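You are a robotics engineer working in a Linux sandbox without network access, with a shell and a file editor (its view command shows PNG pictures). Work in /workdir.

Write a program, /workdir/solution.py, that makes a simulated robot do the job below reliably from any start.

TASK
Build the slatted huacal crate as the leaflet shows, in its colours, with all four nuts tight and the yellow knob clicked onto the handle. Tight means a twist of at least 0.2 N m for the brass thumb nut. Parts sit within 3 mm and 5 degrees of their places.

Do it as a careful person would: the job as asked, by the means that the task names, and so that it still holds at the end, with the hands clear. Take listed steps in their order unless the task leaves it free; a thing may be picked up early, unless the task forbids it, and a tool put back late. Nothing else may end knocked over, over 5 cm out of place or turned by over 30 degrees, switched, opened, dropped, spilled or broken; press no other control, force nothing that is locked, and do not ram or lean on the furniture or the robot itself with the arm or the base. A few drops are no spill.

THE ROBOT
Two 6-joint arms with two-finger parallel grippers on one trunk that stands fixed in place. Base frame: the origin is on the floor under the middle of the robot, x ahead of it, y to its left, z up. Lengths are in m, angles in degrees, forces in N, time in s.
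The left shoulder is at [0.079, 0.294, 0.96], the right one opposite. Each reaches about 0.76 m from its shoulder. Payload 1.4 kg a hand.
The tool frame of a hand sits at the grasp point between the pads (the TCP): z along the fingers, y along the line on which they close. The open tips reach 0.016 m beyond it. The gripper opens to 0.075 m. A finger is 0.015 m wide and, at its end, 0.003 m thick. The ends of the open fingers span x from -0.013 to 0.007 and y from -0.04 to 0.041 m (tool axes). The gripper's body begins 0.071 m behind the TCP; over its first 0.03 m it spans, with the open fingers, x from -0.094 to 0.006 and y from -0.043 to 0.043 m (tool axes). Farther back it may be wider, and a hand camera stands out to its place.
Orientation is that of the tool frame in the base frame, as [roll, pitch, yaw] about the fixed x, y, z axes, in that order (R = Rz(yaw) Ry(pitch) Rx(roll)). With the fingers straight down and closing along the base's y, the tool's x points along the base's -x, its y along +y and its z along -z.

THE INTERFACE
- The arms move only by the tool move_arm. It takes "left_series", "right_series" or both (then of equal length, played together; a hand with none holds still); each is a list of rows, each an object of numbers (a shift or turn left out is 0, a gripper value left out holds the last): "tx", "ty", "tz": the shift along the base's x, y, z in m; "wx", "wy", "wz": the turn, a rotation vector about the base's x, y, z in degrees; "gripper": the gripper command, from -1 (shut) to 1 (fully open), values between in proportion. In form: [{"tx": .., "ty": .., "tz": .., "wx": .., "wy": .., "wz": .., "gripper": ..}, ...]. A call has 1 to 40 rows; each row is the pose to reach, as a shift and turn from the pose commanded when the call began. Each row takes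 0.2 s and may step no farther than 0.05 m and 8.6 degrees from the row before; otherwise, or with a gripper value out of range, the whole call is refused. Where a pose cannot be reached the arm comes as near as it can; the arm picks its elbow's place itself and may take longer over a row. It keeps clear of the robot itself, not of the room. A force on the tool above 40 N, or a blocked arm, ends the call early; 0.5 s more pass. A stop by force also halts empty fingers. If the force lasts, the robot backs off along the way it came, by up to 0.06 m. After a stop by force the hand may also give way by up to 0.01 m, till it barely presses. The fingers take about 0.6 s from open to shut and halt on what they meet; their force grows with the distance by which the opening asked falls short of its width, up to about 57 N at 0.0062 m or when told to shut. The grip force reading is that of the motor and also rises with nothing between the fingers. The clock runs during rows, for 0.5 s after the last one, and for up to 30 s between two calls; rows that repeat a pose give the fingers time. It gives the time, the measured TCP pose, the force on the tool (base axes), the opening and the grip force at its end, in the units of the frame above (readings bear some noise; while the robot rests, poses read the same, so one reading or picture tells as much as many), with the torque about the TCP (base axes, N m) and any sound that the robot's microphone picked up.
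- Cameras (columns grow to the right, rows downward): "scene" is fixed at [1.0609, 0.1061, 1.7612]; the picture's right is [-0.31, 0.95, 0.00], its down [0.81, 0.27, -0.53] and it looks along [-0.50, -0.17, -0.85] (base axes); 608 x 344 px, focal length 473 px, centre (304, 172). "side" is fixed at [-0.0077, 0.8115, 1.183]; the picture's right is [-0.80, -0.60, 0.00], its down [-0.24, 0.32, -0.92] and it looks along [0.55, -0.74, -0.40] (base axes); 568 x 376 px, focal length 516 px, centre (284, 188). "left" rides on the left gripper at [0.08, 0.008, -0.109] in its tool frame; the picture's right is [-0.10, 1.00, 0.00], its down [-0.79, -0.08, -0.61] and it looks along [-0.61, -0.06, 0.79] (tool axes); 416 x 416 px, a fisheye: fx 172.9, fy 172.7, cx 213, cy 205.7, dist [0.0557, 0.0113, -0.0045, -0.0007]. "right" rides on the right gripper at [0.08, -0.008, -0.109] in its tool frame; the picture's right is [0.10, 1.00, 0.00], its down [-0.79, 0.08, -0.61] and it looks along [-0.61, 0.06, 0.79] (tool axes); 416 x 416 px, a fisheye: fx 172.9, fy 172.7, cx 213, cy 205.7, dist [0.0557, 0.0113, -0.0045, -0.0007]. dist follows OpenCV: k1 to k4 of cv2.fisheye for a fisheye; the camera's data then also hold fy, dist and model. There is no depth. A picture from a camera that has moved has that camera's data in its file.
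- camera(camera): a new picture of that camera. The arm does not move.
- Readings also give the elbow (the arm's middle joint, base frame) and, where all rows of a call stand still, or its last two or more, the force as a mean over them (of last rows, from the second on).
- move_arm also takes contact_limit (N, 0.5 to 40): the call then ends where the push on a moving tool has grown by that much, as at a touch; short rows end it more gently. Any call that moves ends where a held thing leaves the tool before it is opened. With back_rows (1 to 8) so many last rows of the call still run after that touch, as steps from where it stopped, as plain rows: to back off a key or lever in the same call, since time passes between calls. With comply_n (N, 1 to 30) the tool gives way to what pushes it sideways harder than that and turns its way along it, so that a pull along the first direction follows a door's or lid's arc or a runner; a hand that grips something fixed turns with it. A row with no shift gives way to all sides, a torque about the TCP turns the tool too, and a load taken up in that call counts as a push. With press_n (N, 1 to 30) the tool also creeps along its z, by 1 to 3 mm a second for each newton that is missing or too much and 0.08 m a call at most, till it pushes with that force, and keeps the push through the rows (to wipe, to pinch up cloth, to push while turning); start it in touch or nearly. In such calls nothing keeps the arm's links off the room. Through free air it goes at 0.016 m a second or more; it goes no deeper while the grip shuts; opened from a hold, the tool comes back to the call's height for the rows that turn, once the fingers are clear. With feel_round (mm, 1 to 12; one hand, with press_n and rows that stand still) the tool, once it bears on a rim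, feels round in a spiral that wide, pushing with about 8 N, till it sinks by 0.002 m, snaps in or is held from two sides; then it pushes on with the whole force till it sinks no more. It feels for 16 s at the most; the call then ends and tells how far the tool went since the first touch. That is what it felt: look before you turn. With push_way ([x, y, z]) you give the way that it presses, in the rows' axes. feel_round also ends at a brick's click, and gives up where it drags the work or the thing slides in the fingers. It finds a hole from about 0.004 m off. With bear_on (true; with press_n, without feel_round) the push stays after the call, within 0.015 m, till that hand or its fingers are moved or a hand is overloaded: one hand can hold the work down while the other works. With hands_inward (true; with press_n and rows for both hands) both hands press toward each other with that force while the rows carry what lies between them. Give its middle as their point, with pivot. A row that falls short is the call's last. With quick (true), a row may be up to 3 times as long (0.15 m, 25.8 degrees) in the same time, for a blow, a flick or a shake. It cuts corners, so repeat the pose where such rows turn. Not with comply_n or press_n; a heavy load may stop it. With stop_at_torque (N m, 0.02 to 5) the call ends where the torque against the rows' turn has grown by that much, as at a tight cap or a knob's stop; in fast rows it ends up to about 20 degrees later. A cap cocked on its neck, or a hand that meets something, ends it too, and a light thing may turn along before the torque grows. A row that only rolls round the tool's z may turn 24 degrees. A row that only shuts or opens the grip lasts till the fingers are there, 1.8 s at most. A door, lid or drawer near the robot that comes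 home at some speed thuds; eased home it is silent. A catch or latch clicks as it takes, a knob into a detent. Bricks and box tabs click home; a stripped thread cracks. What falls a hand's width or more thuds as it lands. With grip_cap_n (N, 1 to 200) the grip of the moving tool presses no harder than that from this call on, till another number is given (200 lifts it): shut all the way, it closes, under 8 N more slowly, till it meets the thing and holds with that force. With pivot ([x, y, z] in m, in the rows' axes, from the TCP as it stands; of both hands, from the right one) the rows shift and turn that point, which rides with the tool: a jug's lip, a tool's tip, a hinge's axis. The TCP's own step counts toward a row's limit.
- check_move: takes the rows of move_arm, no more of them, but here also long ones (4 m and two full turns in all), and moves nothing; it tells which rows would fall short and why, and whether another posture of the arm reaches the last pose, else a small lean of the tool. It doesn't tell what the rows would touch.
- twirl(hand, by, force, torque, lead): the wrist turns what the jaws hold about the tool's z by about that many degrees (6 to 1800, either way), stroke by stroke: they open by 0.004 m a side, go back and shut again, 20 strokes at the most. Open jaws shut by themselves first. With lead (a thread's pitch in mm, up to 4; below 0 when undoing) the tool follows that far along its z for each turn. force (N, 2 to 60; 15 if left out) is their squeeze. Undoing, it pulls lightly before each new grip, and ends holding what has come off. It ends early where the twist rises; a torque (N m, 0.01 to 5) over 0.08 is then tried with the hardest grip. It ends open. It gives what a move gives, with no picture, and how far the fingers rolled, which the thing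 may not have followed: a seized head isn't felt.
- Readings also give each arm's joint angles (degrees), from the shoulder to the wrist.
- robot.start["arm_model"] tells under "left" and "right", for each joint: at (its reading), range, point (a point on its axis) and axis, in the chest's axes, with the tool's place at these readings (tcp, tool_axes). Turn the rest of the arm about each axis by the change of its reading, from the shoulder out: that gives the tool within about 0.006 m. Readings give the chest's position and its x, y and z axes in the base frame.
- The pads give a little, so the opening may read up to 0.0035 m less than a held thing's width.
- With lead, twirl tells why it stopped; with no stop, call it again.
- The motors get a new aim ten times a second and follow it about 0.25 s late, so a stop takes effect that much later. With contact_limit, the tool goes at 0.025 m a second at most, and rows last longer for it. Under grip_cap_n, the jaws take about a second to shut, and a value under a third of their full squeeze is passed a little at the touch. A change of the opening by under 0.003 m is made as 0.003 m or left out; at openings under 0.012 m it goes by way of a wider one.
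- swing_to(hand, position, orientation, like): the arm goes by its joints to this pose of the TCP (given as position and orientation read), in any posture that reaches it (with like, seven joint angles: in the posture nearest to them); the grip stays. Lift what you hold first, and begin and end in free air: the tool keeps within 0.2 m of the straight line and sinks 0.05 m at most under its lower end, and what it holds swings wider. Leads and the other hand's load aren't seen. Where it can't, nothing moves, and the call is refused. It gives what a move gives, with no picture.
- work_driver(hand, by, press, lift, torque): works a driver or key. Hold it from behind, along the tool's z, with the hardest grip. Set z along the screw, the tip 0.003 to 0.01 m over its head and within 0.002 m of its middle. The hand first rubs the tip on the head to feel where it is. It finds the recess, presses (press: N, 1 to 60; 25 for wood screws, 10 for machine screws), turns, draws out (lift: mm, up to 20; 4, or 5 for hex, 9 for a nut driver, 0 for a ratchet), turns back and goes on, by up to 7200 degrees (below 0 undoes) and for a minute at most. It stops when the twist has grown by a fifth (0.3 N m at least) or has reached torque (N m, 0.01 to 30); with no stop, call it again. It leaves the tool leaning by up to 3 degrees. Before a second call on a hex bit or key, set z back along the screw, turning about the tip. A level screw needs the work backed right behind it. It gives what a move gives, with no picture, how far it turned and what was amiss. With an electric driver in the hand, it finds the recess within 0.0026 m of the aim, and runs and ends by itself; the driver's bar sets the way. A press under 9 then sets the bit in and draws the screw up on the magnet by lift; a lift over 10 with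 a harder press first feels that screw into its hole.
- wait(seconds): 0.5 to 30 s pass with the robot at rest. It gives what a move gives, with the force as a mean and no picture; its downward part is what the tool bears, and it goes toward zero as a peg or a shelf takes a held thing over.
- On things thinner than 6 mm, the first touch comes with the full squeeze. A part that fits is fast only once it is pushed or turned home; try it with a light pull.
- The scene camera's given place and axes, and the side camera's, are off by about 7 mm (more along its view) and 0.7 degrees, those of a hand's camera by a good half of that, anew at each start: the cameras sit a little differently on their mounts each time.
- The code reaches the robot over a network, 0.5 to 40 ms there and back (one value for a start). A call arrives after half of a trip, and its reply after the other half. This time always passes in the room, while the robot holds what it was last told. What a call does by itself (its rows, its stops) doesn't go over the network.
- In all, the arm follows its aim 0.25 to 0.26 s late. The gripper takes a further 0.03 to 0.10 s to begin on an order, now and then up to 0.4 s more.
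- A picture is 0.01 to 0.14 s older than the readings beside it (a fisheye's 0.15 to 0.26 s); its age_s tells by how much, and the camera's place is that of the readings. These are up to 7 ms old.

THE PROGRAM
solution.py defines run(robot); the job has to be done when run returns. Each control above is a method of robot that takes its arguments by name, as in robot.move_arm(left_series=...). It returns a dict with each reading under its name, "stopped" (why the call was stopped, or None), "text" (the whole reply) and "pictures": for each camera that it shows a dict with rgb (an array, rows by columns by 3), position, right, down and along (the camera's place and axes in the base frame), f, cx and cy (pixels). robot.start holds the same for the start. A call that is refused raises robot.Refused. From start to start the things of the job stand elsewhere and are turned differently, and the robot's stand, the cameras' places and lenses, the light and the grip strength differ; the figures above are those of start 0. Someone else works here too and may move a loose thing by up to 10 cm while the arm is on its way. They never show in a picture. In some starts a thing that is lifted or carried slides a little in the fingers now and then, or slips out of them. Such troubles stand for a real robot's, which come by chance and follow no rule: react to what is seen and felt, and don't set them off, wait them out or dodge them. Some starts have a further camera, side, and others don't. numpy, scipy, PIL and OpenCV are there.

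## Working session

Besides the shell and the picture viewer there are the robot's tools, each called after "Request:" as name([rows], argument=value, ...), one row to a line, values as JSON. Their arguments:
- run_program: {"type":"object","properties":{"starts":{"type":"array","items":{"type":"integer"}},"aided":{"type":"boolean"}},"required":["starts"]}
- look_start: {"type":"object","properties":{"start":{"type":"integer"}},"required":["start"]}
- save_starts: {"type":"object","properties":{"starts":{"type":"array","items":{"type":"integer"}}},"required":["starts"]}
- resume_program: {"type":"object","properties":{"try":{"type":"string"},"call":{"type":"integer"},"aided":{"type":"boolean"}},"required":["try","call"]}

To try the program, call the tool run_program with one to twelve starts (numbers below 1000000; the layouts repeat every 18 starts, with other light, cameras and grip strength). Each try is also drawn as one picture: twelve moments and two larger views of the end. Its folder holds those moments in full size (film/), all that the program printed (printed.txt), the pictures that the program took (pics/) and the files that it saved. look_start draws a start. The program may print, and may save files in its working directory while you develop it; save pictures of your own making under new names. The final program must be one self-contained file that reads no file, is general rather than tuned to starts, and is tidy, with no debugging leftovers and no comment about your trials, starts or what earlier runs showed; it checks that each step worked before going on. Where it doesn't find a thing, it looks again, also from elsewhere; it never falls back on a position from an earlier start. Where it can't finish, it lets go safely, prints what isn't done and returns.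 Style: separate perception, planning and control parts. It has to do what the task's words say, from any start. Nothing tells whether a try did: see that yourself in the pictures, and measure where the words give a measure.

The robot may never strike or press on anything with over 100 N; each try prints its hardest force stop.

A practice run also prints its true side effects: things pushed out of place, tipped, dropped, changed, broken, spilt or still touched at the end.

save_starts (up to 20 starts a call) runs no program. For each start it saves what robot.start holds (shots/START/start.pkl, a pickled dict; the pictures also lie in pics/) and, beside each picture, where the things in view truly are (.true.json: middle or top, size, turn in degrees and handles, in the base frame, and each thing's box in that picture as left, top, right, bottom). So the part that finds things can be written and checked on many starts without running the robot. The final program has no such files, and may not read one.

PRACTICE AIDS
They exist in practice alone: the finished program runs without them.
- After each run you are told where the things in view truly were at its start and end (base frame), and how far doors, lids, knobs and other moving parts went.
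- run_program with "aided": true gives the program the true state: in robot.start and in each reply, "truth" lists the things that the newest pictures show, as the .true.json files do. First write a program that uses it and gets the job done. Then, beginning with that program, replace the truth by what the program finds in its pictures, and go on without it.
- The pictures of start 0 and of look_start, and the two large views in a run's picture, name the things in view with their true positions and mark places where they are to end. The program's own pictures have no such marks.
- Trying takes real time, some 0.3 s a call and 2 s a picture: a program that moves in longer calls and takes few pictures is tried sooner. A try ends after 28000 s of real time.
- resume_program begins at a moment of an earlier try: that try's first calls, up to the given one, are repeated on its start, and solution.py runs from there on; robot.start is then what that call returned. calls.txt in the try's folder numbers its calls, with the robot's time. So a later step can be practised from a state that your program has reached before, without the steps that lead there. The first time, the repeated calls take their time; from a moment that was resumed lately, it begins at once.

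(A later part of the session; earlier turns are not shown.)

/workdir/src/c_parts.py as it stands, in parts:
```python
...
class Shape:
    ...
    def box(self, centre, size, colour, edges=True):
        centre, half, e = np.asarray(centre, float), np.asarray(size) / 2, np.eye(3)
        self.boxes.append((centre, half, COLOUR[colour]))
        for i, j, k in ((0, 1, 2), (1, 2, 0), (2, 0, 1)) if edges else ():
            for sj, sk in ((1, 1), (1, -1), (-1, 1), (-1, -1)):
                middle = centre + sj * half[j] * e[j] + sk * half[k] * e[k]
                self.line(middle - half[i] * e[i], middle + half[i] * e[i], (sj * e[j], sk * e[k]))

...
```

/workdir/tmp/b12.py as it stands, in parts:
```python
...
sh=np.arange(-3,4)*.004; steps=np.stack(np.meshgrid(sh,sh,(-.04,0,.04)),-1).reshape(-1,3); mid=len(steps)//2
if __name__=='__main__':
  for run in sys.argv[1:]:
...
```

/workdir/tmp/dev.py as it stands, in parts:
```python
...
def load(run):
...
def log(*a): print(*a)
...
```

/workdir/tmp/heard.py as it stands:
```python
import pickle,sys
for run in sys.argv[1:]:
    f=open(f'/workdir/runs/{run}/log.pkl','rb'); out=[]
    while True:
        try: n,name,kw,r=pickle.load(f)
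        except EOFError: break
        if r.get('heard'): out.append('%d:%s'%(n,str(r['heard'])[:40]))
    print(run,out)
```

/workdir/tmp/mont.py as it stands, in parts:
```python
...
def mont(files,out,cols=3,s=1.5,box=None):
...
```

View /workdir/runs/025_start21/film.png

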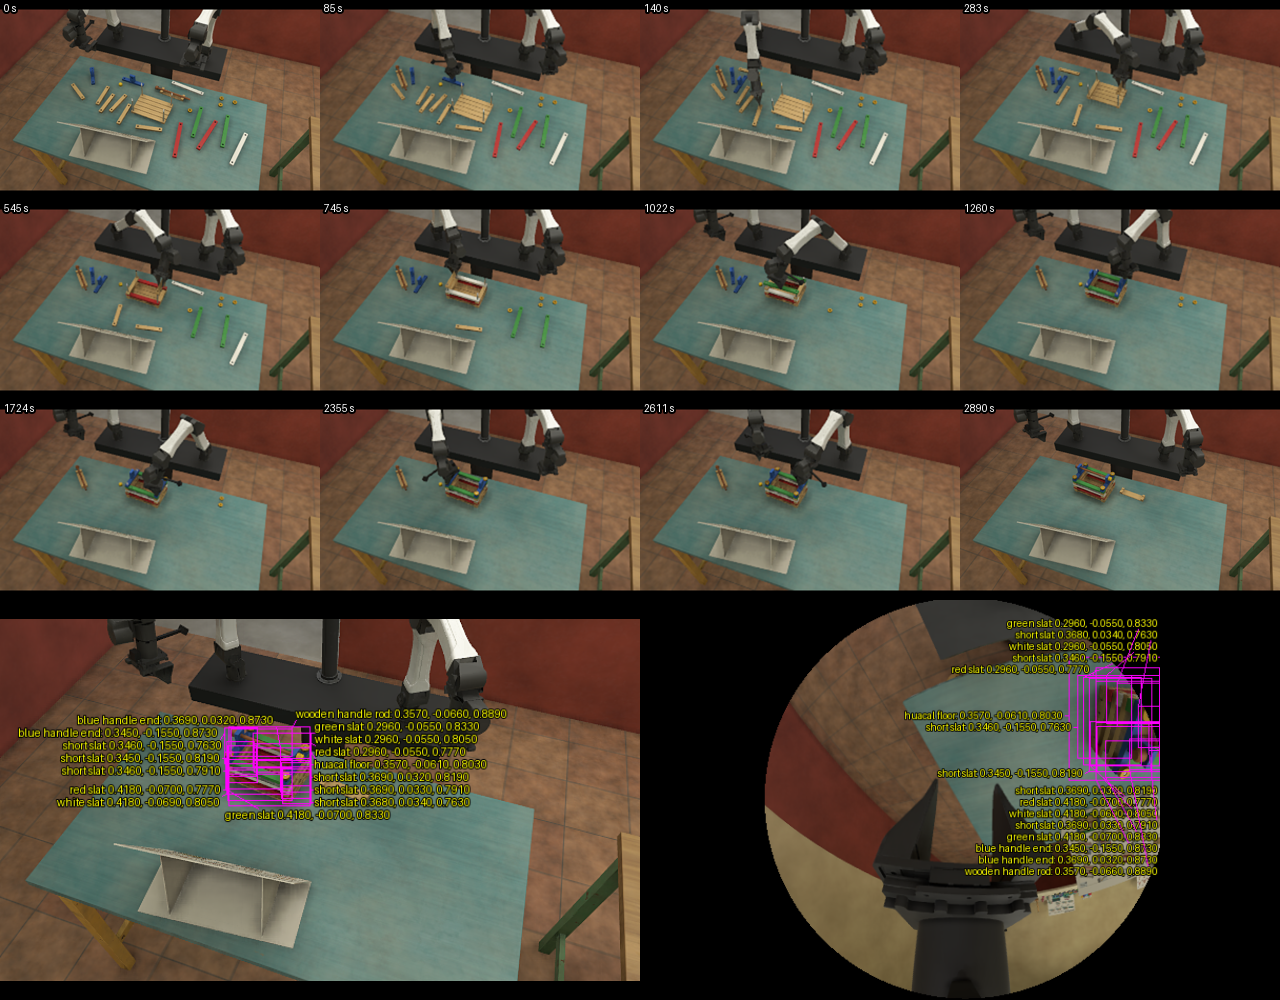

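```bash
cd /workdir && cat tmp/lg.py; cat tmp/w2.py; cat tmp/v4.py; cat tmp/dev.py; python3 tmp/lg.py 025_start23 715 870 | cut -c1-150
```

```text
import sys,re
run,a,b=sys.argv[1],int(sys.argv[2]),int(sys.argv[3]); pat=sys.argv[4] if len(sys.argv)>4 else '.'
n=0
for l in open(f'/workdir/runs/{run}/dev.txt'):
    m=re.search(r'(?:look|call|SETBACK) (\d+)',l)
    if m: n=int(m.group(1))
    if a<=n<=b and re.search(pat,l): print(re.sub(r'\s+',' ',l).replace('[ ','[')[:170])
exec(open('/workdir/tmp/dev.py').read())
def rows(kw): return kw.get('left_series') or kw.get('right_series')
def show(run,a,b,side,name):
    print('==',run,a,b)
    L=[e for e in load(run) if a<=e[0]<=b]; aim=None
    for n,nm,kw,r in L:
        if nm=='camera':
            c=[t for t in r['truth'] if t['name'].startswith('huacal')][0]
            ws=[t for t in r['truth'] if t['name'].startswith(name)]; w=max(ws,key=lambda t:t['centre'][2])
            d=rot_z(-np.radians(c['yaw']))@(np.array(w['centre'])-c['centre'])
            print(n,'      crate',c['centre'][:2],c['yaw'],'slat rel',(d[:2]*1e3).round(1),'z',w['centre'][2],'yaw',w['yaw'],'tilt',w.get('tilt'))
        else:
            R=rows(kw); print(n,len(R),'last row',[round(R[-1][k]*1e3,1) for k in('tx','ty','tz')],[round(R[-1][k],1) for k in('wx','wy','wz')],'|',r[side+'_position'],r[side+'_orientation'],r[side+'_force'],r[side+'_torque'])
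show(sys.argv[1],int(sys.argv[2]),int(sys.argv[3]),sys.argv[4],sys.argv[5])
exec(open('/workdir/tmp/bench.py').read())
s=float(sys.argv[1]); box=np.array([int(x) for x in sys.argv[2].split(',')]); ims=[]
for a in sys.argv[4:]:
    st,n=a.split('@'); R=Run(st if '_' in st else f'023_start{st}'); l=R.at(int(n)); sc,h,focus=R.setup(l); v=h.view()
    load_=[b for b,_ in h.load]; v.pose=l['after'][0]@h.mount; sc.crate.pose=l['after'][1]; h.model.drift=l['after'][0]@inv(h.tool)@h.model.drift; h.carry(h.load)
    E=Edges(v,[sc.crate]+load_); E.search(1.5); im=draw(v,E,s,box); cv2.putText(im,a,(3,14),0,.5,(0,255,255),1); ims.append(im)
    print(a,[(t['name'],t['centre'],t['yaw'],t['tilt']) for t in R.truth[int(n)] or [] if t['name'].split()[0] in('wooden','huacal')], load_ and (apply(load_[0].pose,(0,0,ROD_Z)),sc.crate.position))
mont(ims,'/workdir/tmp/a.png',int(sys.argv[3]),1)
import pickle, glob, json, sys, time, os
os.environ.setdefault('OPENBLAS_NUM_THREADS','1')
for f in sorted(glob.glob('/workdir/src/[a-z]_*.py')): exec(compile(open(f).read(),f,'exec'))
sys.path.insert(0,'/workdir/tmp'); from mont import mont
np.set_printoptions(precision=3,suppress=True,linewidth=170)
def load(run):
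    out=[]; f=open(f'/workdir/runs/{run}/log.pkl','rb')
    while True:
        try: out.append(pickle.load(f))
        except EOFError: break
    files=sorted(glob.glob(f'/workdir/runs/{run}/pics/*.png')); cams={}
    for p in files: cams.setdefault(p.split('_')[-1][:-4],[]).append(p)
    last=None
    for e in out:
        n,name,kw,r=e[:4]
        if 'left_position' in r: last=r
        r['last']=last
        for c,p in r.get('pictures',{}).items():
            if 'png' in p: p['rgb']=cv2.imdecode(p['png'],1)
            else: p['file']=cams[c].pop(0); p['rgb']=cv2.imread(p['file'])[...,::-1]
    return out
def rp(r,side): return pose(r[side+'_position'],Rotation.from_euler('xyz',r[side+'_orientation'],degrees=True).as_matrix())
def truth_bodies(s):
    th={}
    for f in glob.glob(f'/workdir/shots/{s%18}/pics/*.true.json'):
        for t in json.load(open(f))['things']: th[(t['name'],tuple(t['centre']))]=t
    out=[]
    for t in th.values():
        k={'huacal':'floor','wooden':'rod'}.get(t['name'].split()[0],t['name'].split()[0]); yaw=t['yaw']-(90 if k=='rod' else 0)
        out.append(Body(k,pose([*t['centre'][:2],TABLE_Z],rot_z(np.radians(yaw)))))
    return out
def draw(view,E,s=3,box=None):
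    im=cv2.resize(np.clip(view.rgb[...,::-1],0,255).astype(np.uint8),None,fx=s,fy=s,interpolation=cv2.INTER_CUBIC)
    if E is not None and len(E.owner):
        uv=view.pixels(E.points()); m=np.abs(E.equations()[0]) if hasattr(E,'found') else np.zeros(len(uv))
        for i,p in enumerate(uv):
            ok=(E.found[i] and m[i]<1) if hasattr(E,'found') else True
            cv2.circle(im,tuple(np.rint(((p+.5)*s-.5)*4).astype(int)),4,(255,0,255) if ok else (0,255,255),-1,cv2.LINE_AA,2)
    if box is not None: im=im[int(box[1]*s):int(box[3]*s),int(box[0]*s):int(box[2]*s)]
    return im
def crude_mask(v):
    dark=(v.rgb.max(2)<75)&(np.ptp(v.rgb,axis=2)<22); dark[:172]=0; dark[:, :90]=0; dark[:,345:]=0
    dark=cv2.morphologyEx(dark.astype(np.uint8),cv2.MORPH_OPEN,np.ones((3,3))); dark[272:,90:345]=1
    v.usable[cv2.dilate(dark,np.ones((5,5)))>0]=0
def log(*a): print(*a)
class _R:
    n=0; start={'time_s':0}
def state(run,n):
    exec(open('/workdir/exp/run2.py').read().split('_run, _step')[0],globals())
    return load_state(_R(),f'/workdir/runs/{run}/state_{n}.pkl')
def view_at(L,n,hand):
    e=[e for e in L if e[0]==n][0]; hand.reading=e[3]['last']
    v=View(e[3]['pictures'][hand.side]); v.pose=hand.tool@hand.mount; hide_gripper(v,hand.tool,hand.opening); return v
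def wire(im,v,body,s,box,col):
    p,_,_=edge_points(body,v.pose[:3,3])
    for u in v.pixels(apply(body.pose,p)): cv2.circle(im,tuple(np.rint(((u-box[:2]+.5)*s-.5)*4).astype(int)),5,col,-1,cv2.LINE_AA,2)
 look 715 [0. 0.3 -0.2] 0.13 *flo289/530 
 load 66/89 66/89 [-0. 0. -0.2] [0. -0. 0.] 
 over [-1.3 -0.4 2.1 -1.3 0.3 3. ] 
 look 718 [0. -0.3 0.2] 0.11 *flo298/540 
 load 69/89 69/89 [-0. 0.1 -0.2] [-0. -0. -0.] 
 over [-1. -0.2 -0.1 -1. -0.4 1. ] 
 look 721 [0. -0. 0.] 0.08 *flo292/537 
 load 69/89 69/89 [0. 0. -0.1] [-0. -0. 0.] 
 over [-0.3 0.1 -0.6 -0.3 0.5 -1. ] 
 peck [1.8 0. ] [1.9 0.8 -9.5 1.9 -0.1 -8.8] [0.6 -0.4 -0.9] 
 down 4.0 [-9.1 -9.1] [-0. -0. 0.] 
 led 0.0 [0.7 1. 1.2 0.7 -0.6 0.9] 
 look 729 [-0.1 -0.4 0.3] 0.09 *flo398/714 
== step call 729 cpu 68 t 1144.1 
pick left green [0.505 0.276 0.74 ] grasp -0.005 18.0 True t 1144.1 
 look 731 [0.1 -0.1 0.1] 0.04 flo50/110 *gre136/136 nut7/16 
 look 734 [0. -0.8 0.6] 0.07 flo20/55 *gre136/136 
 at [0. -0.3 0.2] 
 width 0.0211 0.022 
thread left green [0. -0.062 0.086] t 1157.2 
 look 743 [-0.1 0.6 -0.5] 0.04 *flo242/554 
 load 75/85 75/85 [0.5 0.1 -0. ] [-0. 0. -0.1] 
 over [-2.2 4.2 20.9 -2.1 -1.1 24.9] 
 look 746 [0. -0.6 0.4] 0.08 *flo249/597 
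 load 73/85 73/85 [-0. 0. -0.] [-0. 0. 0.] 
 over [-0. 0.6 0.8 -0. 0.6 1.3] 
 peck [0. 0.] [-0.1 -1.4 -11.6 -0.1 -1.3 -11.1] [-0.4 -0.9 -0.4] 
 down 4.0 [-1.3 -1.1] [1. 1. 3.] 
 look 751 [0.1 -0.3 0.3] 0.05 *flo239/599 
 load 74/84 74/84 [-0.1 0. 0.1] [-0. 0. -0.] 
 down 7.0 [-1.2 -1.3] [0. -0. 3.] 
 look 755 [-0.1 0.1 -0.2] 0.06 *flo239/603 
 load 74/84 74/84 [-0.1 0.1 0.2] [-0. 0. 0.1] 
 down 10.0 [-0.5 -0.9] [-2. 0. 1.] 
 look 759 [0.1 -0. -0.3] 0.07 *flo248/602 
 load 74/84 74/84 [0. -0.1 0.1] [-0. -0. -0.1] 
 down 12.0 [-0.6 -1.1] [0. -0. 2.] 
 look 763 [-0.1 0. -0.3] 0.03 *flo251/598 
 load 74/84 74/84 [0. -0. -0.] [-0. -0. 0.] 
SETBACK 763 a slat sticks at the threads 
== step call 763 cpu 71 t 1211.3 
put left green [0.52 0.06 0.741] -90.0 
 look 765 [0.4 1.3 -1. ] 0.19 flo277/775 
 load 78/84 78/84 [0. -0. -0.1] [0. 0. 0.1] 
 look 771 [-0.3 -1.1 1.5] 0.42 flo213/661 *gre103/120 
== step call 771 cpu 73 t 1221.7 
pick left green [0.52 0.062 0.74 ] grasp -0.005 18.0 True t 1221.7 
 look 773 [0.2 0.8 -0.6] 0.35 flo245/678 *gre124/136 
 look 776 [0.5 0.5 -0.7] 0.39 flo184/518 *gre124/136 
 at [-0. 1.3 -0.1] 
 width 0.0211 0.022 
thread left green [0. -0.062 0.086] t 1237.3 
 look 788 [-0.5 0.3 -0.4] 0.05 *flo265/587 
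 load 52/81 52/81 [0.4 -0.1 0.2] [0. 0. -0.] 
 over [-0.5 -4.2 18.7 -0.5 -3.4 20. ] 
 look 791 [0.2 0.4 -0.4] 0.03 *flo269/636 
 load 73/81 73/81 [-0.1 0.1 0.2] [0. 0. -0.] 
 over [-1.2 3.4 7.7 -1.2 2.5 7. ] 
 look 793 [-0. -0.3 0.2] 0.04 *flo255/617 
 load 71/81 71/81 [-0. -0. 0.1] [-0. 0. -0.] 
 over [-0. -0.5 -0.4 -0. -0.2 -0.4] 
 peck [0. 0.] [1.2 0.6 0.4 1.2 0.9 -0.7] [-0.1 -0.5 6.5] 
 look 796 [0. 0.1 -0. ] 0.05 *flo266/590 
 load 68/81 68/81 [0.1 0. -0. ] [0. 0. 0.1] 
 over [2.5 0.7 3.9 2.5 1.4 2.5] 
 look 799 [-0. -0. 0.1] 0.03 *flo255/622 
 load 67/81 67/81 [0. -0. -0.1] [0. 0. 0.] 
 over [-0.7 0.4 -1.3 -0.7 -0.4 -0.8] 
 peck [1.8 0. ] [2.8 1. 0.2 2.8 1.2 -1. ] [1.5 -1.4 9.4] 
 peck [-1.8 0. ] [-0.4 -0.3 -8.9 -0.4 -0.3 -9.2] [2.3 -1.9 1.1] 
 down 4.0 [-1.2 -1.1] [0. 1. 4.] 
 look 809 [0. -0.3 0.1] 0.02 *flo252/621 
 load 77/81 77/81 [-0.1 0.1 0.1] [-0. -0. 0.] 
 down 7.0 [-1.5 -1. ] [-2. 2. 2.] 
 look 813 [-0. 0.2 -0.1] 0.04 *flo251/616 
 load 71/81 71/81 [-0.1 0.1 0.1] [-0. -0. 0.] 
 down 10.0 [-0. -0.8] [-0. -1. 3.] 
 look 817 [-0.1 -0. -0.2] 0.06 *flo255/621 
 load 70/81 70/81 [0. -0.1 0.1] [-0. 0. -0.1] 
 down 12.0 [-0.2 -0.6] [2. -2. 6.] 
 look 821 [-0.2 0.2 -0.2] 0.08 *flo258/616 
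 load 69/81 69/81 [0. -0. 0.] [-0. 0. -0.] 
SETBACK 821 a slat sticks at the threads 
== step call 821 cpu 77 t 1306.6 
put left green [0.54 0.08 0.741] -75.0 
 look 823 [0.4 2. -1.3] 0.2 flo305/816 
 load 74/80 74/80 [-0. 0.1 -0. ] [0. 0. 0.1] 
 look 830 [-0.3 -1.5 1.5] 0.41 flo238/694 *gre113/126 
== step call 830 cpu 78 t 1318.0 
pick left green [0.541 0.081 0.74 ] grasp -0.005 18.0 True t 1318.0 
 look 832 [-0.2 -0.4 0.6] 0.31 flo254/712 *gre121/136 
 look 835 [0.5 1.5 -1.2] 0.32 flo195/570 *gre123/136 
 at [-0.4 0.7 0.1] 
 width 0.0211 0.022 
thread left green [0. -0.062 0.086] t 1329.5 
 look 844 [-0.4 0.8 -1.1] 0.04 *flo263/620 
 load 65/81 65/81 [0.9 0.2 0. ] [-0. -0. -0.1] 
 over [-4.4 -1.1 18.5 -4.4 -1.4 20.3] 
 look 847 [0.2 0.4 -0.3] 0.03 *flo269/624 
 load 70/81 70/81 [0. -0.2 0.1] [0. 0. 0.1] 
 over [-0.1 2.3 7.5 -0.1 2. 7. ] 
 look 850 [-0. -0.3 0.2] 0.05 *flo260/613 
 load 65/81 65/81 [-0. 0. 0.] [0. -0. 0.] 
 over [1.2 1. 0. 1.2 0.5 -0.5] 
 look 853 [-0. 0.1 -0.1] 0.05 *flo263/619 
 load 67/81 67/81 [-0. -0. 0.] [0. 0. -0.] 
 over [0.1 0.4 2.3 0.1 1.3 2.4] 
 look 855 [-0. 0.1 -0. ] 0.07 *flo258/619 
 load 66/81 66/81 [-0. 0.1 0. ] [-0. -0. 0.] 
 over [-0.4 0.2 -0.7 -0.4 -0.4 -0.4] 
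 peck [0. 0.] [-0.2 -0.3 -11.5 -0.2 -1. -11.5] [0.6 -0.9 0.1] 
 down 4.0 [-0.6 -0.7] [1. -0. 7.] 
 look 860 [0.1 -0.1 0.1] 0.05 *flo252/628 
 load 69/81 69/81 [-0.1 0. 0.2] [0. 0. -0.] 
 down 7.0 [-0.8 -0.6] [1. -0. 5.] 
 look 864 [-0. 0.1 -0.2] 0.09 *flo253/613 
 load 68/81 68/81 [-0.1 -0.1 0.2] [0. -0. -0.1] 
 down 10.0 [-4.5 -5.5] [0. -0. 0.] 
 deeper [-11.6 -12.6] [0. -0. -1.] 
 led 0.0 [1.1 0.2 6.7 1.1 0.3 5.7] 
```

```bash
cd /workdir && cat > tmp/w3.py <<'E'
exec(open('/workdir/tmp/dev.py').read())
def pics(run,ns):
    out={}; f=open(f'/workdir/runs/{run}/log.pkl','rb')
    while len(out)<len(ns):
        n,name,kw,r=pickle.load(f)
        if n in ns: out[n]=cv2.imdecode(list(r['pictures'].values())[0]['png'],1)
    return [out[n] for n in ns]
if __name__=='__main__':
    run=sys.argv[1]; s=float(sys.argv[2]); box=[int(x) for x in sys.argv[3].split(',')]; ns=[int(x) for x in sys.argv[5:]]
    ims=[]
    for n,im in zip(ns,pics(run,ns)):
        im=cv2.resize(im[box[1]:box[3],box[0]:box[2],::-1],None,fx=s,fy=s,interpolation=cv2.INTER_CUBIC); cv2.putText(im,str(n),(3,14),0,.5,(0,255,255),1); ims.append(im)
    mont(ims,'/workdir/tmp/a.png',int(sys.argv[4]),1)
E
python3 tmp/w3.py 025_start23 1.5 0,0,416,416 2 746 751 759 813; python3 tmp/w2.py 025_start23 746 763 left green | cut -c1-200
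```

```text
== 025_start23 746 763
746       crate [0.384, 0.012] -91.0 slat rel [ 0.9 63. ] z 0.878 yaw -91.0 tilt 1
747 11 last row [-0.3, -0.3, -18.8] [-0.1, -0.1, -0.0] | [0.4442, 0.0078, 0.8762] [178.7, 19.3, 87.5] [-0.4, -0.9, -0.4] [0.06, 0.02, 0.02]
748 20 last row [-2.8, -2.2, -1.4] [-0.1, 0.0, 1.0] | [0.4443, 0.0075, 0.8739] [178.6, 19.2, 88.0] [-0.2, 1.6, -1.2] [-0.01, 0.0, -0.12]
749 20 last row [2.9, 2.0, -11.7] [0.1, -0.0, -1.0] | [0.445, 0.0078, 0.8734] [178.2, 19.4, 87.5] [0.7, 0.7, 2.6] [-0.19, 0.02, -0.02]
750 3 last row [-0.6, 0.4, 19.2] [0.0, -0.2, 0.1] | [0.4439, 0.0078, 0.8791] [178.4, 19.3, 87.5] [0.2, 0.2, -0.8] [-0.03, -0.02, -0.04]
751       crate [0.384, 0.012] -91.0 slat rel [ 1.9 62. ] z 0.865 yaw -91.0 tilt 0
752 20 last row [-4.2, -3.7, -6.1] [-0.2, 0.2, 1.6] | [0.4435, 0.0067, 0.8748] [177.7, 19.1, 88.1] [0.7, 2.6, -0.5] [-0.06, -0.01, -0.13]
753 20 last row [5.0, 3.6, -11.7] [0.1, -0.1, -1.7] | [0.4458, 0.008, 0.8736] [177.8, 19.5, 87.6] [0.4, -0.5, 3.0] [0.25, 0.03, 0.02]
754 3 last row [0.8, 0.4, 19.2] [-0.1, -0.6, 0.3] | [0.4446, 0.0088, 0.8776] [178.0, 19.4, 87.7] [0.3, 0.4, -1.1] [0.0, 0.01, -0.01]
755       crate [0.384, 0.011] -91.0 slat rel [-0.1 61. ] z 0.863 yaw -91.0 tilt 0
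756 20 last row [-6.6, -6.2, -5.5] [-0.2, 0.6, 2.3] | [0.4426, 0.0041, 0.8775] [177.7, 19.5, 88.6] [1.5, -0.8, 0.7] [-0.01, 0.05, -0.26]
757 20 last row [7.1, 5.2, -11.8] [0.2, -0.1, -2.4] | [0.4458, 0.0068, 0.8737] [178.2, 19.6, 87.8] [-1.7, 0.1, 1.1] [0.1, -0.02, -0.03]
758 3 last row [0.3, -0.6, 19.3] [-0.1, -0.2, 0.2] | [0.4455, 0.0066, 0.8827] [178.3, 19.5, 87.8] [-2.2, 0.5, -0.5] [0.02, -0.02, -0.05]
759       crate [0.383, 0.009] -91.0 slat rel [ 0.9 63. ] z 0.868 yaw -91.0 tilt 0
760 20 last row [-9.2, -6.8, -9.3] [-0.1, 0.4, 2.9] | [0.4402, 0.0018, 0.8768] [177.7, 19.8, 89.3] [0.3, 1.7, -0.6] [-0.02, 0.01, -0.13]
761 20 last row [8.5, 6.3, -11.8] [0.2, -0.2, -2.9] | [0.4454, 0.0056, 0.8733] [177.4, 19.6, 87.6] [0.0, -0.4, 1.5] [0.23, 0.0, 0.04]
762 3 last row [0.5, -0.5, 19.4] [-0.2, -1.0, 0.1] | [0.4452, 0.0048, 0.8812] [177.4, 19.6, 87.5] [-0.4, -0.8, -0.9] [0.03, -0.03, -0.09]
763       crate [0.383, 0.008] -91.0 slat rel [ 1.9 63. ] z 0.867 yaw -91.0 tilt 1
```

View /workdir/tmp/a.png

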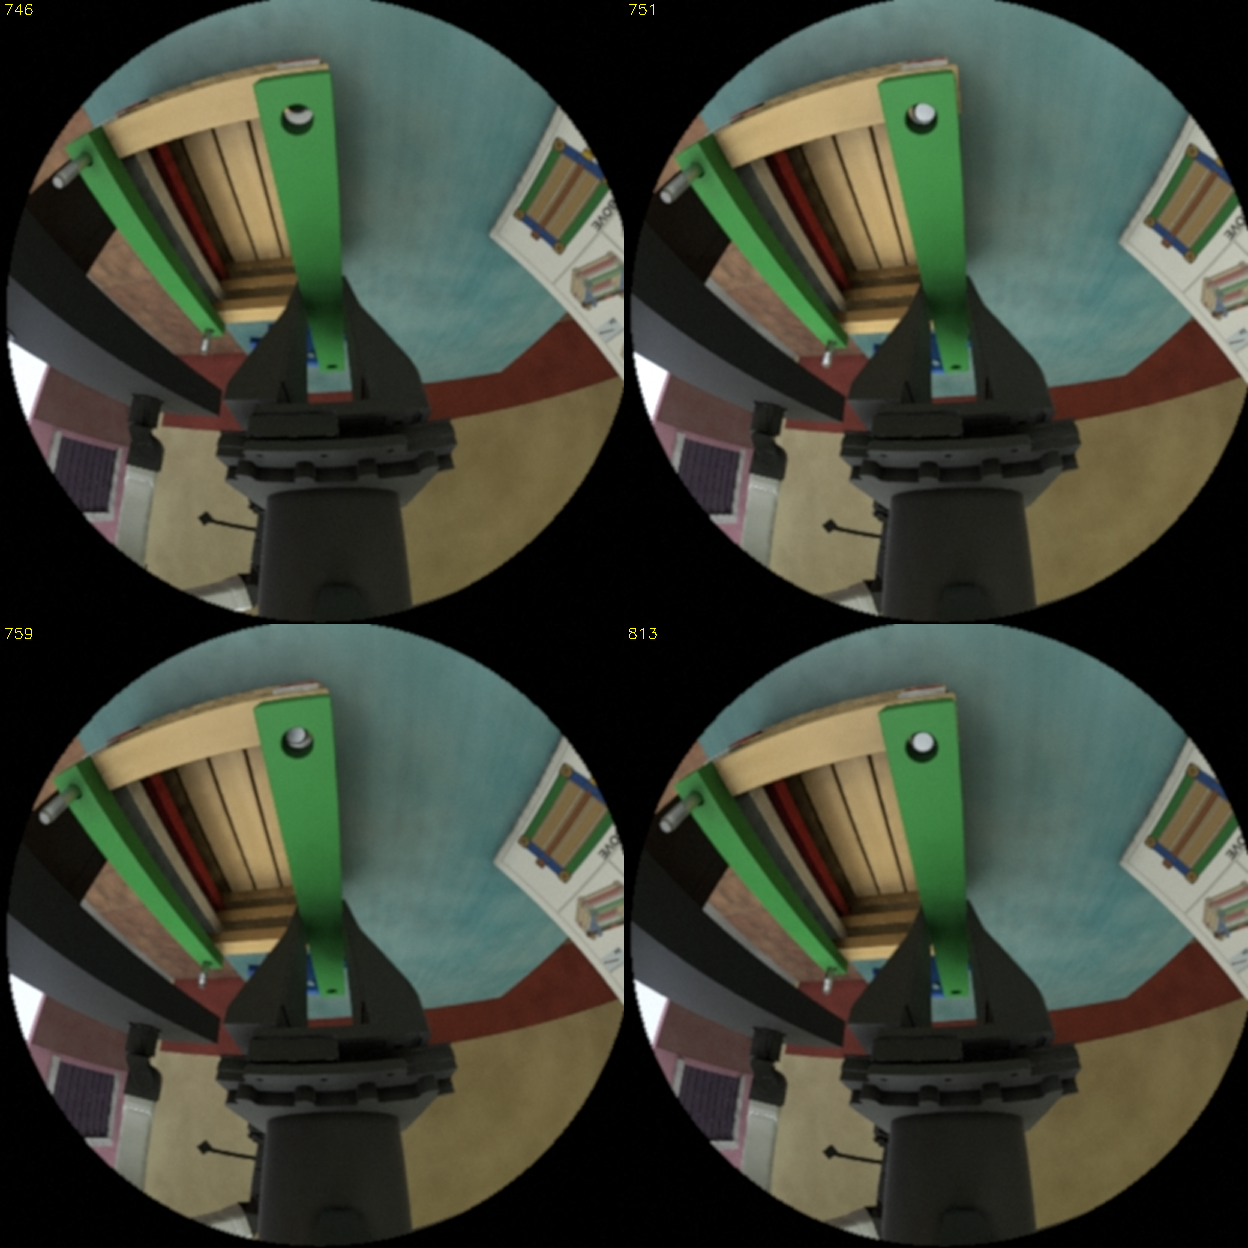

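```bash
cd /workdir && python3 tmp/lg.py 025_start21 1000 1060 | cut -c1-150 | tail -32; echo ....; python3 tmp/lg.py 025_start21 1590 1870 | cut -c1-150 | grep -v "^ *load"
```

```text
 look 1021 [-0.1 0.3 -0.5] 0.41 *flo335/774 
 stroke 217 w 0.0244 [-2.1 1.7 -0.2] [-0.07 -0.02 0.02] [382. 22.4 85.2] 1567.5 
 look 1030 [0.2 -0.7 0.7] 0.69 *flo401/810 
 stroke 30 w 0.0255 [0.1 1.6 -0.4] [-0.02 -0.07 0.06] stopped in row 5 (left hand): the torque grew by the amount [383.1 21. 85.3] 1577.4 
 lift 0.00015363022650407996 
== step call 1036 cpu 78 t 1579.5 
pick left nut [0.257 0.558 0.74 ] grasp 0.0 18.0 True t 1579.5 
 look 1038 [0. 0. 0.] 0.0 *nut31/55 
 look 1040 [0. 0. 0.] 0.0 *nut30/55 
 at [-0.1 0.3 -1.1] 
 width 0.0258 0.026 
nut left [0.095 -0.062 0.114] 53 t 1592.6 
 by colour [-0.012 0.008 0.04 ] 
 look 1048 [-0. 0.6 -0.2] 0.45 *flo315/601 
 load 7/14 13/13 [-2.1 0.1 2.1] [-0. -0. -0.] 
SETBACK 1048 the floor part is not where it was 
== step call 1048 cpu 80 t 1597.2 
nut left [0.095 -0.062 0.114] 53 t 1597.2 
 look 1050 [0.1 -0.6 0.3] 0.29 *flo377/689 
 load 13/14 13/14 [-0.2 0. 0. ] [0. 0. 0.] 
 over [0.2 1.2 8.1] 
 by colour [-0.004 -0.004 -0.04 ] 
 look 1053 [0.3 -0.2 -0.4] 0.31 *flo358/670 
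 load 12/14 12/14 [0. 0. 0.] [0. -0. 0.] 
 over [2.7 -1.6 2.5] 
 look 1055 [0.1 -1. 0.6] 0.31 *flo371/696 
 load 11/14 11/14 [0.4 0. 0. ] [0. 0. -0.] 
 over [0.7 0.4 -0.6] 
 look 1058 [-0. 0.5 -0.3] 0.33 *flo373/692 
 load 10/14 10/14 [0.2 0.1 0. ] [0. -0. 0.] 
 over [-0.4 -0.7 1.8] 
 peck [0. 5.] [-0.3 4.6 1.4] [1.4 0.1 4.9] 
....
 look 1591 [0. -1. 0.7] 0.14 *flo323/766 
 stroke 22 w 0.0238 [0.1 -0.4 0.9] [-0.19 0.07 0.12] [371.1 25.2 83.7] 2535.1 
 look 1598 [0.1 0.8 -0.6] 0.08 *flo429/904 
 stroke 1 w 0.0241 [0.6 -0.4 -0.3] [0.01 -0.05 -0.04] stopped in row 4 (left hand): the torque grew by the amount [370.9 24.6 83.3] 2541.8 
tighten left [0.095 -0.062 0.114] 
 look 1607 [-0.2 1.8 -1.2] 0.15 *flo423/849 
 look 1609 [-0.1 -0.1 -0.1] 0.18 *flo382/824 
 look 1614 [0.1 -0.2 0.2] 0.07 *flo326/737 
 stroke 23 w 0.0255 [0.6 -1.2 1.3] [-0.24 0.08 0.06] [370.9 26.4 83.6] 2562.8 
 look 1621 [0.2 -0.4 0.3] 0.22 *flo415/862 
 stroke 17 w 0.0238 [0.6 0.1 0.1] [-0.23 0.19 0.01] stopped in row 16 (left hand): the torque grew by the amount [370.5 25.3 83.4] 2572.2 
 look 1628 [0.1 -0.4 0.2] 0.11 *flo520/1064 
 stroke 5 w 0.0246 [-0.5 -0.3 -0.8] [-0.04 -0.06 0.18] stopped in row 7 (left hand): the torque grew by the amount [370.6 24.7 83.5] 2580.9 
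== step call 1638 cpu 126 t 2586.9 
 look 1642 [0. 1. -0.7] 0.34 *flo554/1070 
 look 1645 [0.2 0.2 -0.1] 0.27 *flo465/950 
hold left 0.0331 
tighten right [-0.095 0.062 0.114] 
 look 1654 [-0.1 0.7 -1.4] 0.04 *flo376/787 
 look 1656 [-0. -0.2 0.2] 0.06 *flo337/697 
 look 1661 [-0. -0.4 0.4] 0.11 *flo250/626 
 stroke 22 w 0.0238 [0.7 0. -0.1] [0.01 -0.09 0.19] [369.7 27.4 83.2] 2629.0 
 look 1668 [0. -0. 0.2] 0.12 *flo330/826 
 stroke 10 w 0.0238 [0.6 -0.3 -0.9] [-0.03 -0.09 0.04] stopped in row 10 (right hand): the torque grew by the amoun [369.1 26.5 83. ] 2638.1 
 look 1675 [0.1 -0.5 0.4] 0.13 *flo361/897 
 stroke 4 w 0.0255 [0.3 0.8 -0.2] [-0.05 0.03 0. ] stopped in row 6 (right hand): the torque grew by the amount [369.3 26.4 83.2] 2645.6 
tighten right [-0.095 -0.062 0.114] 
 look 1683 [-0. 0.6 -0.6] 0.23 *flo426/839 
 look 1686 [-0.1 0.1 0. ] 0.11 *flo375/758 
 look 1691 [-0.1 -0.2 0.2] 0.16 *flo306/634 
 stroke 17 w 0.0255 [1.4 -0.9 -0.9] [0.2 0.2 0.04] stopped in row 16 (right hand): the torque grew by the amoun [368.2 27.2 83.2] 2668.8 
 look 1698 [-0. 0. 0.1] 0.17 *flo384/867 
 stroke 1 w 0.0255 [0.5 0.9 -0.1] [0.03 0.08 0.05] stopped in row 4 (right hand): the torque grew by the amount [367.9 26.8 82.6] 2675.1 
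== step call 1708 cpu 130 t 2681.1 
pick right rod [0.401 -0.422 0.74 ] grasp -0.114 32.0 True t 2677.1 
 look 1711 [-1. -1. -0.5] 0.08 *rod91/108 
 look 1713 [-0.4 -0.5 -0.7] 0.08 *rod79/101 
 at [-0.5 -0.5 -0. ] 
 width 0.0226 0.024 
rod right t 2697.8 
 by colour [0. -0.004 0. ] 
 look 1723 [0.1 1.5 -0.6] 0.3 *flo547/1096 
 look 1726 [0.1 0.5 -0. ] 0.26 *flo480/965 
hold left 0.0331 
 look 1733 [0.1 0.9 -0.4] 0.21 *flo368/765 
 look 1734 [-2.3 -0.7 -2.6] 0.29 *flo106/169 
 over [0.4 -3.6 23.5] 
 look 1737 [0.5 0.1 -0.2] 0.1 *flo138/226 
 over [0.9 1.8 6.5] 
 look 1740 [0.5 0.3 -0.2] 0.08 *flo116/209 
 over [-0.5 -0.2 -0.8] 
 look 1741 [0.2 0.3 -0.2] 0.1 *flo117/208 
 tip [0.2 -0.1] [22.] [22] 
 look 1744 [-0.1 0.3 -0. ] 0.1 *flo123/212 
 peck [1.3 0.1] [0.4 0.4 -12. ] [-0.4 -1.5 -0.3] 
 pushed [0.6 -0.1 -22.8] [0.2 -0.5 0.2] 
 look 1748 [-0.1 0.5 0.3] 0.02 *flo199/375 
 at [2.4 1.4 139.6] [-0.8 0.4 0.1] 
 look 1750 [-0.1 -0.2 0.5] 0.08 *flo221/491 
 at [1.8 0.2 84.2] [-0.3 -0.3 0. ] 
 look 1752 [-0.1 0.5 0.1] 0.07 *flo248/591 
 at [2. 0.7 40.7] [1. -0.1 -0.5] 
 look 1755 [0. 0. 0.] 0.04 *flo262/611 
 peck [1.3 0.1] [1.5 0.8 -10.9] [-0.7 -1.2 0.5] 
 pushed [1. 0.5 -23.2] [-0.6 -1.1 -1.3] 
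 look 1761 [-0.1 0.2 -0.3] 0.13 *flo291/730 
 at [-0.1 -1.4 -1.7] [-1.7 -2.9 0.3] 
== step call 1766 cpu 135 t 2756.4 
pick left knob [0.361 -0.159 0.74 ] grasp 0.0 38.0 True t 2755.1 
SETBACK 1769 the left arm was stopped: out of reach 
== step call 1769 cpu 136 t 2765.3 
pick left knob [0.361 -0.159 0.74 ] grasp 0.0 38.0 True t 2765.3 
 look 1771 [1.8 1.7 -1.3] 0.19 flo360/739 *kno33/33 
 look 1774 [-0.1 0.4 0.8] 0.15 flo188/439 *kno29/29 
 at [0.6 0.6 -1.2] 
 width 0.0226 0.0236 
knob left t 2780.1 
 look 1786 [-0.2 1.2 -0.5] 0.1 *flo587/1061 
 look 1789 [0.1 -0.3 0.1] 0.08 *flo468/893 
 head 0.0226 
 by colour [0. -0.012 0. ] 
 look 1799 [-0.1 0.1 0.8] 0.3 *flo385/745 
 over [2.7 1.9 24.2] 
 look 1802 [0.3 1.2 -0.2] 0.29 *flo386/746 
 over [0.7 1.9 5.2] 
 look 1805 [0. 0.5 0.1] 0.3 *flo381/738 
 over [-1. -1.2 -1.8] 
 look 1808 [0.1 0.6 -0.1] 0.24 *flo368/743 
 over [-0.5 0.1 -0.2] 
 peck [0. 0.] [-0.6 1.9 -6.5] [1.3 4.1 1.1] 
 look 1810 [0.1 1.3 -0.1] 0.39 *flo413/762 
 seen [-0.3 1.3 -6.2] 
 press 0.0 [1.3 4.4 1.2] [-1.9 -5.8 3. ] [0. 0. 0.] [0. 0. 0.] None 
 press 1.4 [-1.1 7.9 3. ] [-3.3 -9. 5.7] [0.1 -0.9 -0.4] [0.2 -0.9 -0. ] snap 
 eased 1.5 [0.8 0.9 0.2] [-0.8 -1.3 2.9] 
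== step call 1817 cpu 140 t 2825.8 
crate right [0.3542 -0.0777 1.4435] 
 by colour [0. 0.008 0. ] 
 look 1821 [0.2 1.2 -0.6] 0.11 *flo584/1218 
 look 1824 [-0.1 -0.2 0. ] 0.08 *flo512/1088 
 by colour [0. -0.008 0. ] 
 look 1835 [-0. 0.3 -0.4] 0.1 *flo541/1164 
== step call 1835 cpu 142 t 2848.9 
pick right rest [0.4 -0.419 0.74 ] grasp 0.07 39.0 True t 2848.9 
 look 1837 [-0.4 -0.4 0.1] 0.19 flo367/553 *res81/96 
 look 1840 [-0.1 0.2 0. ] 0.18 flo371/533 *res76/95 
 at [-0.2 -0.4 0.2] 
 width 0.0394 0.04 
put right rest [0.325 0.179 0.74 ] 85.0 
 look 1853 [0. 0. 0.] 0.0 flo0/0 
 look 1859 [0.3 -1.1 0.1] 0.05 flo0/0 *res78/96 
== step call 1859 cpu 143 t 2881.2 
== end call 1862 
```

```bash
cd /workdir && python3 tmp/lg.py 025_start35 575 612 | cut -c1-150; cat tmp/cl.py; python3 tmp/cl.py 025_start35 590 600 | cut -c1-220; python3 tmp/heard.py 025_start21 025_start23 025_start35
```

```text
 look 575 [-0.1 -1.1 0.6] 0.03 *sho136/136 
 look 578 [0. -0.1 0. ] 0.03 *sho136/136 
 refound short [0.5416 -0.5327 0.74 ] [array([0.5387, -0.5421, 0.74 ])] 
 look 586 [0. -0.7 0.4] 0.03 *sho133/136 
 now [0.5383 -0.5419 1.2596] 
== step call 586 cpu 58 t 877.9 
drag right short [0.555 -0.482 0.77 ] [-0.0306 0.0258 0. ] from [0.5383 -0.5419 1.2596] to [0.5338 -0.5187 1.686 ] t 877.9 
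 look 588 [1.3 0.7 -0.3] 0.02 res6/25 *sho135/136 
 look 591 [-0.2 0.2 0.2] 0.02 res2/21 *sho134/136 
SETBACK 596 the right arm was stopped: stopped in row 9 (right hand): the force on the tool passed its limit at 40 N (the readings are from after the 
== step call 597 cpu 61 t 891.7 
drag right short [0.554 -0.482 0.77 ] [-0.0256 0.0307 0. ] from [0.5377 -0.5421 1.256 ] to [0.5353 -0.5142 1.6353] t 891.7 
 refound short [0.5386 -0.5393 0.74 ] [array([0.5251, -0.5316, 0.74 ])] 
 look 599 [-0.2 -0. -0.2] 0.0 res9/36 *sho133/136 
SETBACK 599 the short part is not where it was 
== step call 600 cpu 63 t 895.9 
pick right short [0.525 -0.531 0.74 ] grasp 0.0 25.0 True t 895.9 
 look 602 [0.7 -1.4 -1. ] 0.11 *sho104/110 
 look 605 [0.9 0.5 0.1] 0.08 *sho103/110 
 at [0.3 -0.6 0.2] 
 width 0.0213 0.022 
thread right short [-0.095 0. 0.072] t 909.9 
import pickle,sys,numpy as np
np.set_printoptions(suppress=True,linewidth=200)
run,a,b=sys.argv[1],int(sys.argv[2]),int(sys.argv[3]); f=open(f'/workdir/runs/{run}/log.pkl','rb')
while True:
    try: n,name,kw,r=pickle.load(f)
    except EOFError: break
    if n>b: break
    if n<a or name=='camera': continue
    for s in ('left','right'):
        if s+'_series' in kw:
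            rows=kw[s+'_series']; l=rows[-1]
            print(n,s[0],len(rows),'cmd',*['%.0f'%(l.get(k,0)*1e3) for k in('tx','ty','tz')],'/',*['%.0f'%l.get(k,0) for k in('wx','wy','wz')],'g%.2f'%l['gripper'] if 'gripper' in l else '','pos',*['%.1f'%(x*1e3) for x in r[s+'_position']],'yaw %.1f'%r[s+'_orientation'][2],'F',*['%.0f'%x for x in r[s+'_force']],'T',*r[s+'_torque'],'w %.1f'%(r[s+'_grip_width']*1e3),(r['stopped'] or '')[:70])
590 r 2 cmd 0 0 -1 / 0 -0 -0  pos 542.0 -486.8 789.0 yaw 160.1 F -0 0 -0 T 0.03 -0.01 -0.01 w 0.0 
592 r 2 cmd 1 0 -2 / 0 -0 0  pos 543.0 -486.9 786.8 yaw 160.1 F -0 0 -0 T 0.03 0.04 -0.03 w 0.0 
593 r 4 cmd 3 -1 -16 / 0 -0 0  pos 545.7 -488.1 770.6 yaw 160.1 F -1 -0 0 T 0.03 0.01 -0.04 w 0.0 
594 r 2 cmd 1 -0 -2 / -0 -0 0  pos 548.8 -488.5 769.9 yaw 160.1 F -0 0 1 T -0.01 0.03 0.0 w 0.0 
595 r 2 cmd -1 0 -1 / 0 0 0  pos 547.8 -489.0 768.5 yaw 160.1 F 0 0 1 T 0.0 0.02 -0.02 w 0.0 
596 r 9 cmd -30 26 -12 / -0 -0 -0  pos 536.3 -477.3 767.3 yaw 160.2 F -2 -0 1 T -0.01 0.02 0.0 w 0.0 stopped in row 9 (right hand): the force on the tool passed its limit 
597 r 4 cmd -10 4 44 / -0 0 0  pos 524.9 -472.4 807.8 yaw 160.2 F 4 -1 -0 T 0.0 0.03 0.04 w 0.0 
598 r 3 cmd 13 -12 4 / 1 3 0 g-1.00 pos 538.5 -481.0 816.5 yaw 160.3 F -1 -0 -1 T 0.02 -0.03 -0.01 w 0.0 
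600 r 4 cmd -9 5 45 / -0 -0 0  pos 527.2 -476.1 854.6 yaw 160.3 F -1 0 0 T 0.02 -0.01 0.0 w 0.0 
025_start21 ['1812:snap']
025_start23 ['1807:snap']
025_start35 ['1519:snap']
```

```bash
cd /workdir && python3 tmp/lg.py 025_start35 520 577 'pick|put|drag|now|step|refound' | cut -c1-170; python3 tmp/cl.py 025_start35 572 586 | cut -c1-220; python3 tmp/w3.py 025_start35 1.5 0,0,416,416 2 578 586 591 599; grep -h "^drag\|    now" runs/02[345]_*/dev.txt | grep -A1 "^drag" | cut -c1-170
```

```text
== step call 542 cpu 53 t 811.5 
pick right short [0.641 -0.371 0.74 ] grasp 0.0 32.0 True t 623.9 
== step call 573 cpu 55 t 860.2 
drag right short [0.57 -0.491 0.77 ] [-0.0345 0.0203 0. ] from [0.5465 -0.5478 1.1392] to [0.5413 -0.5331 1.6244] t 860.2 
572 r 5 cmd -0 -0 73 / 0 -0 -0  pos 365.4 121.0 902.4 yaw -177.4 F 1 1 -0 T 0.0 0.0 -0.01 w 31.8 
574 r 18 cmd 189 -613 -91 / 1 8 -23 g-1.00 pos 552.5 -490.8 820.1 yaw 159.6 F -2 1 0 T 0.02 0.03 0.01 w 0.0 
576 r 3 cmd 6 -2 -29 / -0 0 0  pos 557.1 -493.0 789.0 yaw 159.7 F -0 -0 0 T 0.03 0.01 -0.02 w 0.0 
577 r 2 cmd 1 -0 -0 / -0 -0 0  pos 558.6 -493.2 789.1 yaw 159.9 F -2 1 1 T 0.02 0.04 0.01 w 0.0 
579 r 2 cmd 1 -0 -2 / -0 0 0  pos 560.4 -493.7 788.0 yaw 160.2 F 0 -1 0 T 0.01 0.01 -0.02 w 0.0 
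580 r 2 cmd -1 0 -1 / -0 0 -0  pos 561.4 -494.0 788.0 yaw 160.2 F 0 0 0 T -0.02 -0.01 -0.03 w 0.0 
581 r 2 cmd -1 0 -1 / 0 0 -0  pos 560.2 -493.7 785.7 yaw 160.1 F -4 1 1 T -0.02 -0.04 0.02 w 0.0 
582 r 4 cmd 3 -1 -15 / 0 0 0  pos 561.3 -493.4 770.8 yaw 160.2 F -1 1 0 T -0.05 0.01 0.01 w 0.0 
583 r 2 cmd 1 -1 -2 / -0 -0 -0  pos 563.5 -494.6 769.3 yaw 160.2 F -1 1 0 T 0.03 -0.02 0.0 w 0.0 
584 r 8 cmd -34 21 -12 / 0 0 0  pos 546.9 -482.9 767.6 yaw 160.4 F 4 -1 2 T -0.01 0.03 -0.01 w 0.0 
585 r 5 cmd 17 -9 55 / -2 -4 0  pos 546.7 -483.1 805.5 yaw 160.6 F -0 0 -0 T -0.03 -0.03 0.0 w 0.0 
drag left short [0.675 0.176 0.769] [-0.1176  0.0237  0.    ] from [0.6817 0.1131 1.6023] to [0.6166 0.1693 2.6451] t 637.3
    now [0.5783 0.1346 1.5646]
--
drag right short [ 0.499 -0.037  0.769] [ 0.0076 -0.0393  0.    ] from [ 0.5649 -0.0374  3.0892] to [ 0.5662 -0.046   3.5997] t 121.9
    now [ 0.5829 -0.0594 -3.1241]
--
drag right short [ 0.518 -0.062  0.77 ] [-0.0087 -0.0391  0.    ] from [ 0.5823 -0.0594 -3.1272] to [ 0.5668 -0.0709 -2.6651] t 483.0
    now [ 0.5834 -0.0735 -2.9735]
--
drag right short [ 0.573 -0.489  0.77 ] [-0.0346  0.0201  0.    ] from [ 0.5496 -0.546   1.1428] to [ 0.5443 -0.5314  1.6282] t 971.8
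    now [ 0.5403 -0.5405  1.2593]
drag right short [ 0.557 -0.481  0.77 ] [-0.0307  0.0257  0.    ] from [ 0.5403 -0.5405  1.2593] to [ 0.5358 -0.5174  1.6868] t 988.7
    now [ 0.5303 -0.5314  1.3384]
--
drag right short [ 0.497 -0.041  0.769] [ 0.0111 -0.059   0.    ] from [ 0.5628 -0.0426  3.0827] to [ 0.5596 -0.0583  3.8355] t 124.4
    now [ 0.5839 -0.0759 -2.9664]
--
drag right short [ 0.57  -0.491  0.77 ] [-0.0345  0.0203  0.    ] from [ 0.5465 -0.5478  1.1392] to [ 0.5413 -0.5331  1.6244] t 860.2
    now [ 0.5383 -0.5419  1.2596]
drag right short [ 0.555 -0.482  0.77 ] [-0.0306  0.0258  0.    ] from [ 0.5383 -0.5419  1.2596] to [ 0.5338 -0.5187  1.686 ] t 877.9
drag right short [ 0.554 -0.482  0.77 ] [-0.0256  0.0307  0.    ] from [ 0.5377 -0.5421  1.256 ] to [ 0.5353 -0.5142  1.6353] t 891.7
```

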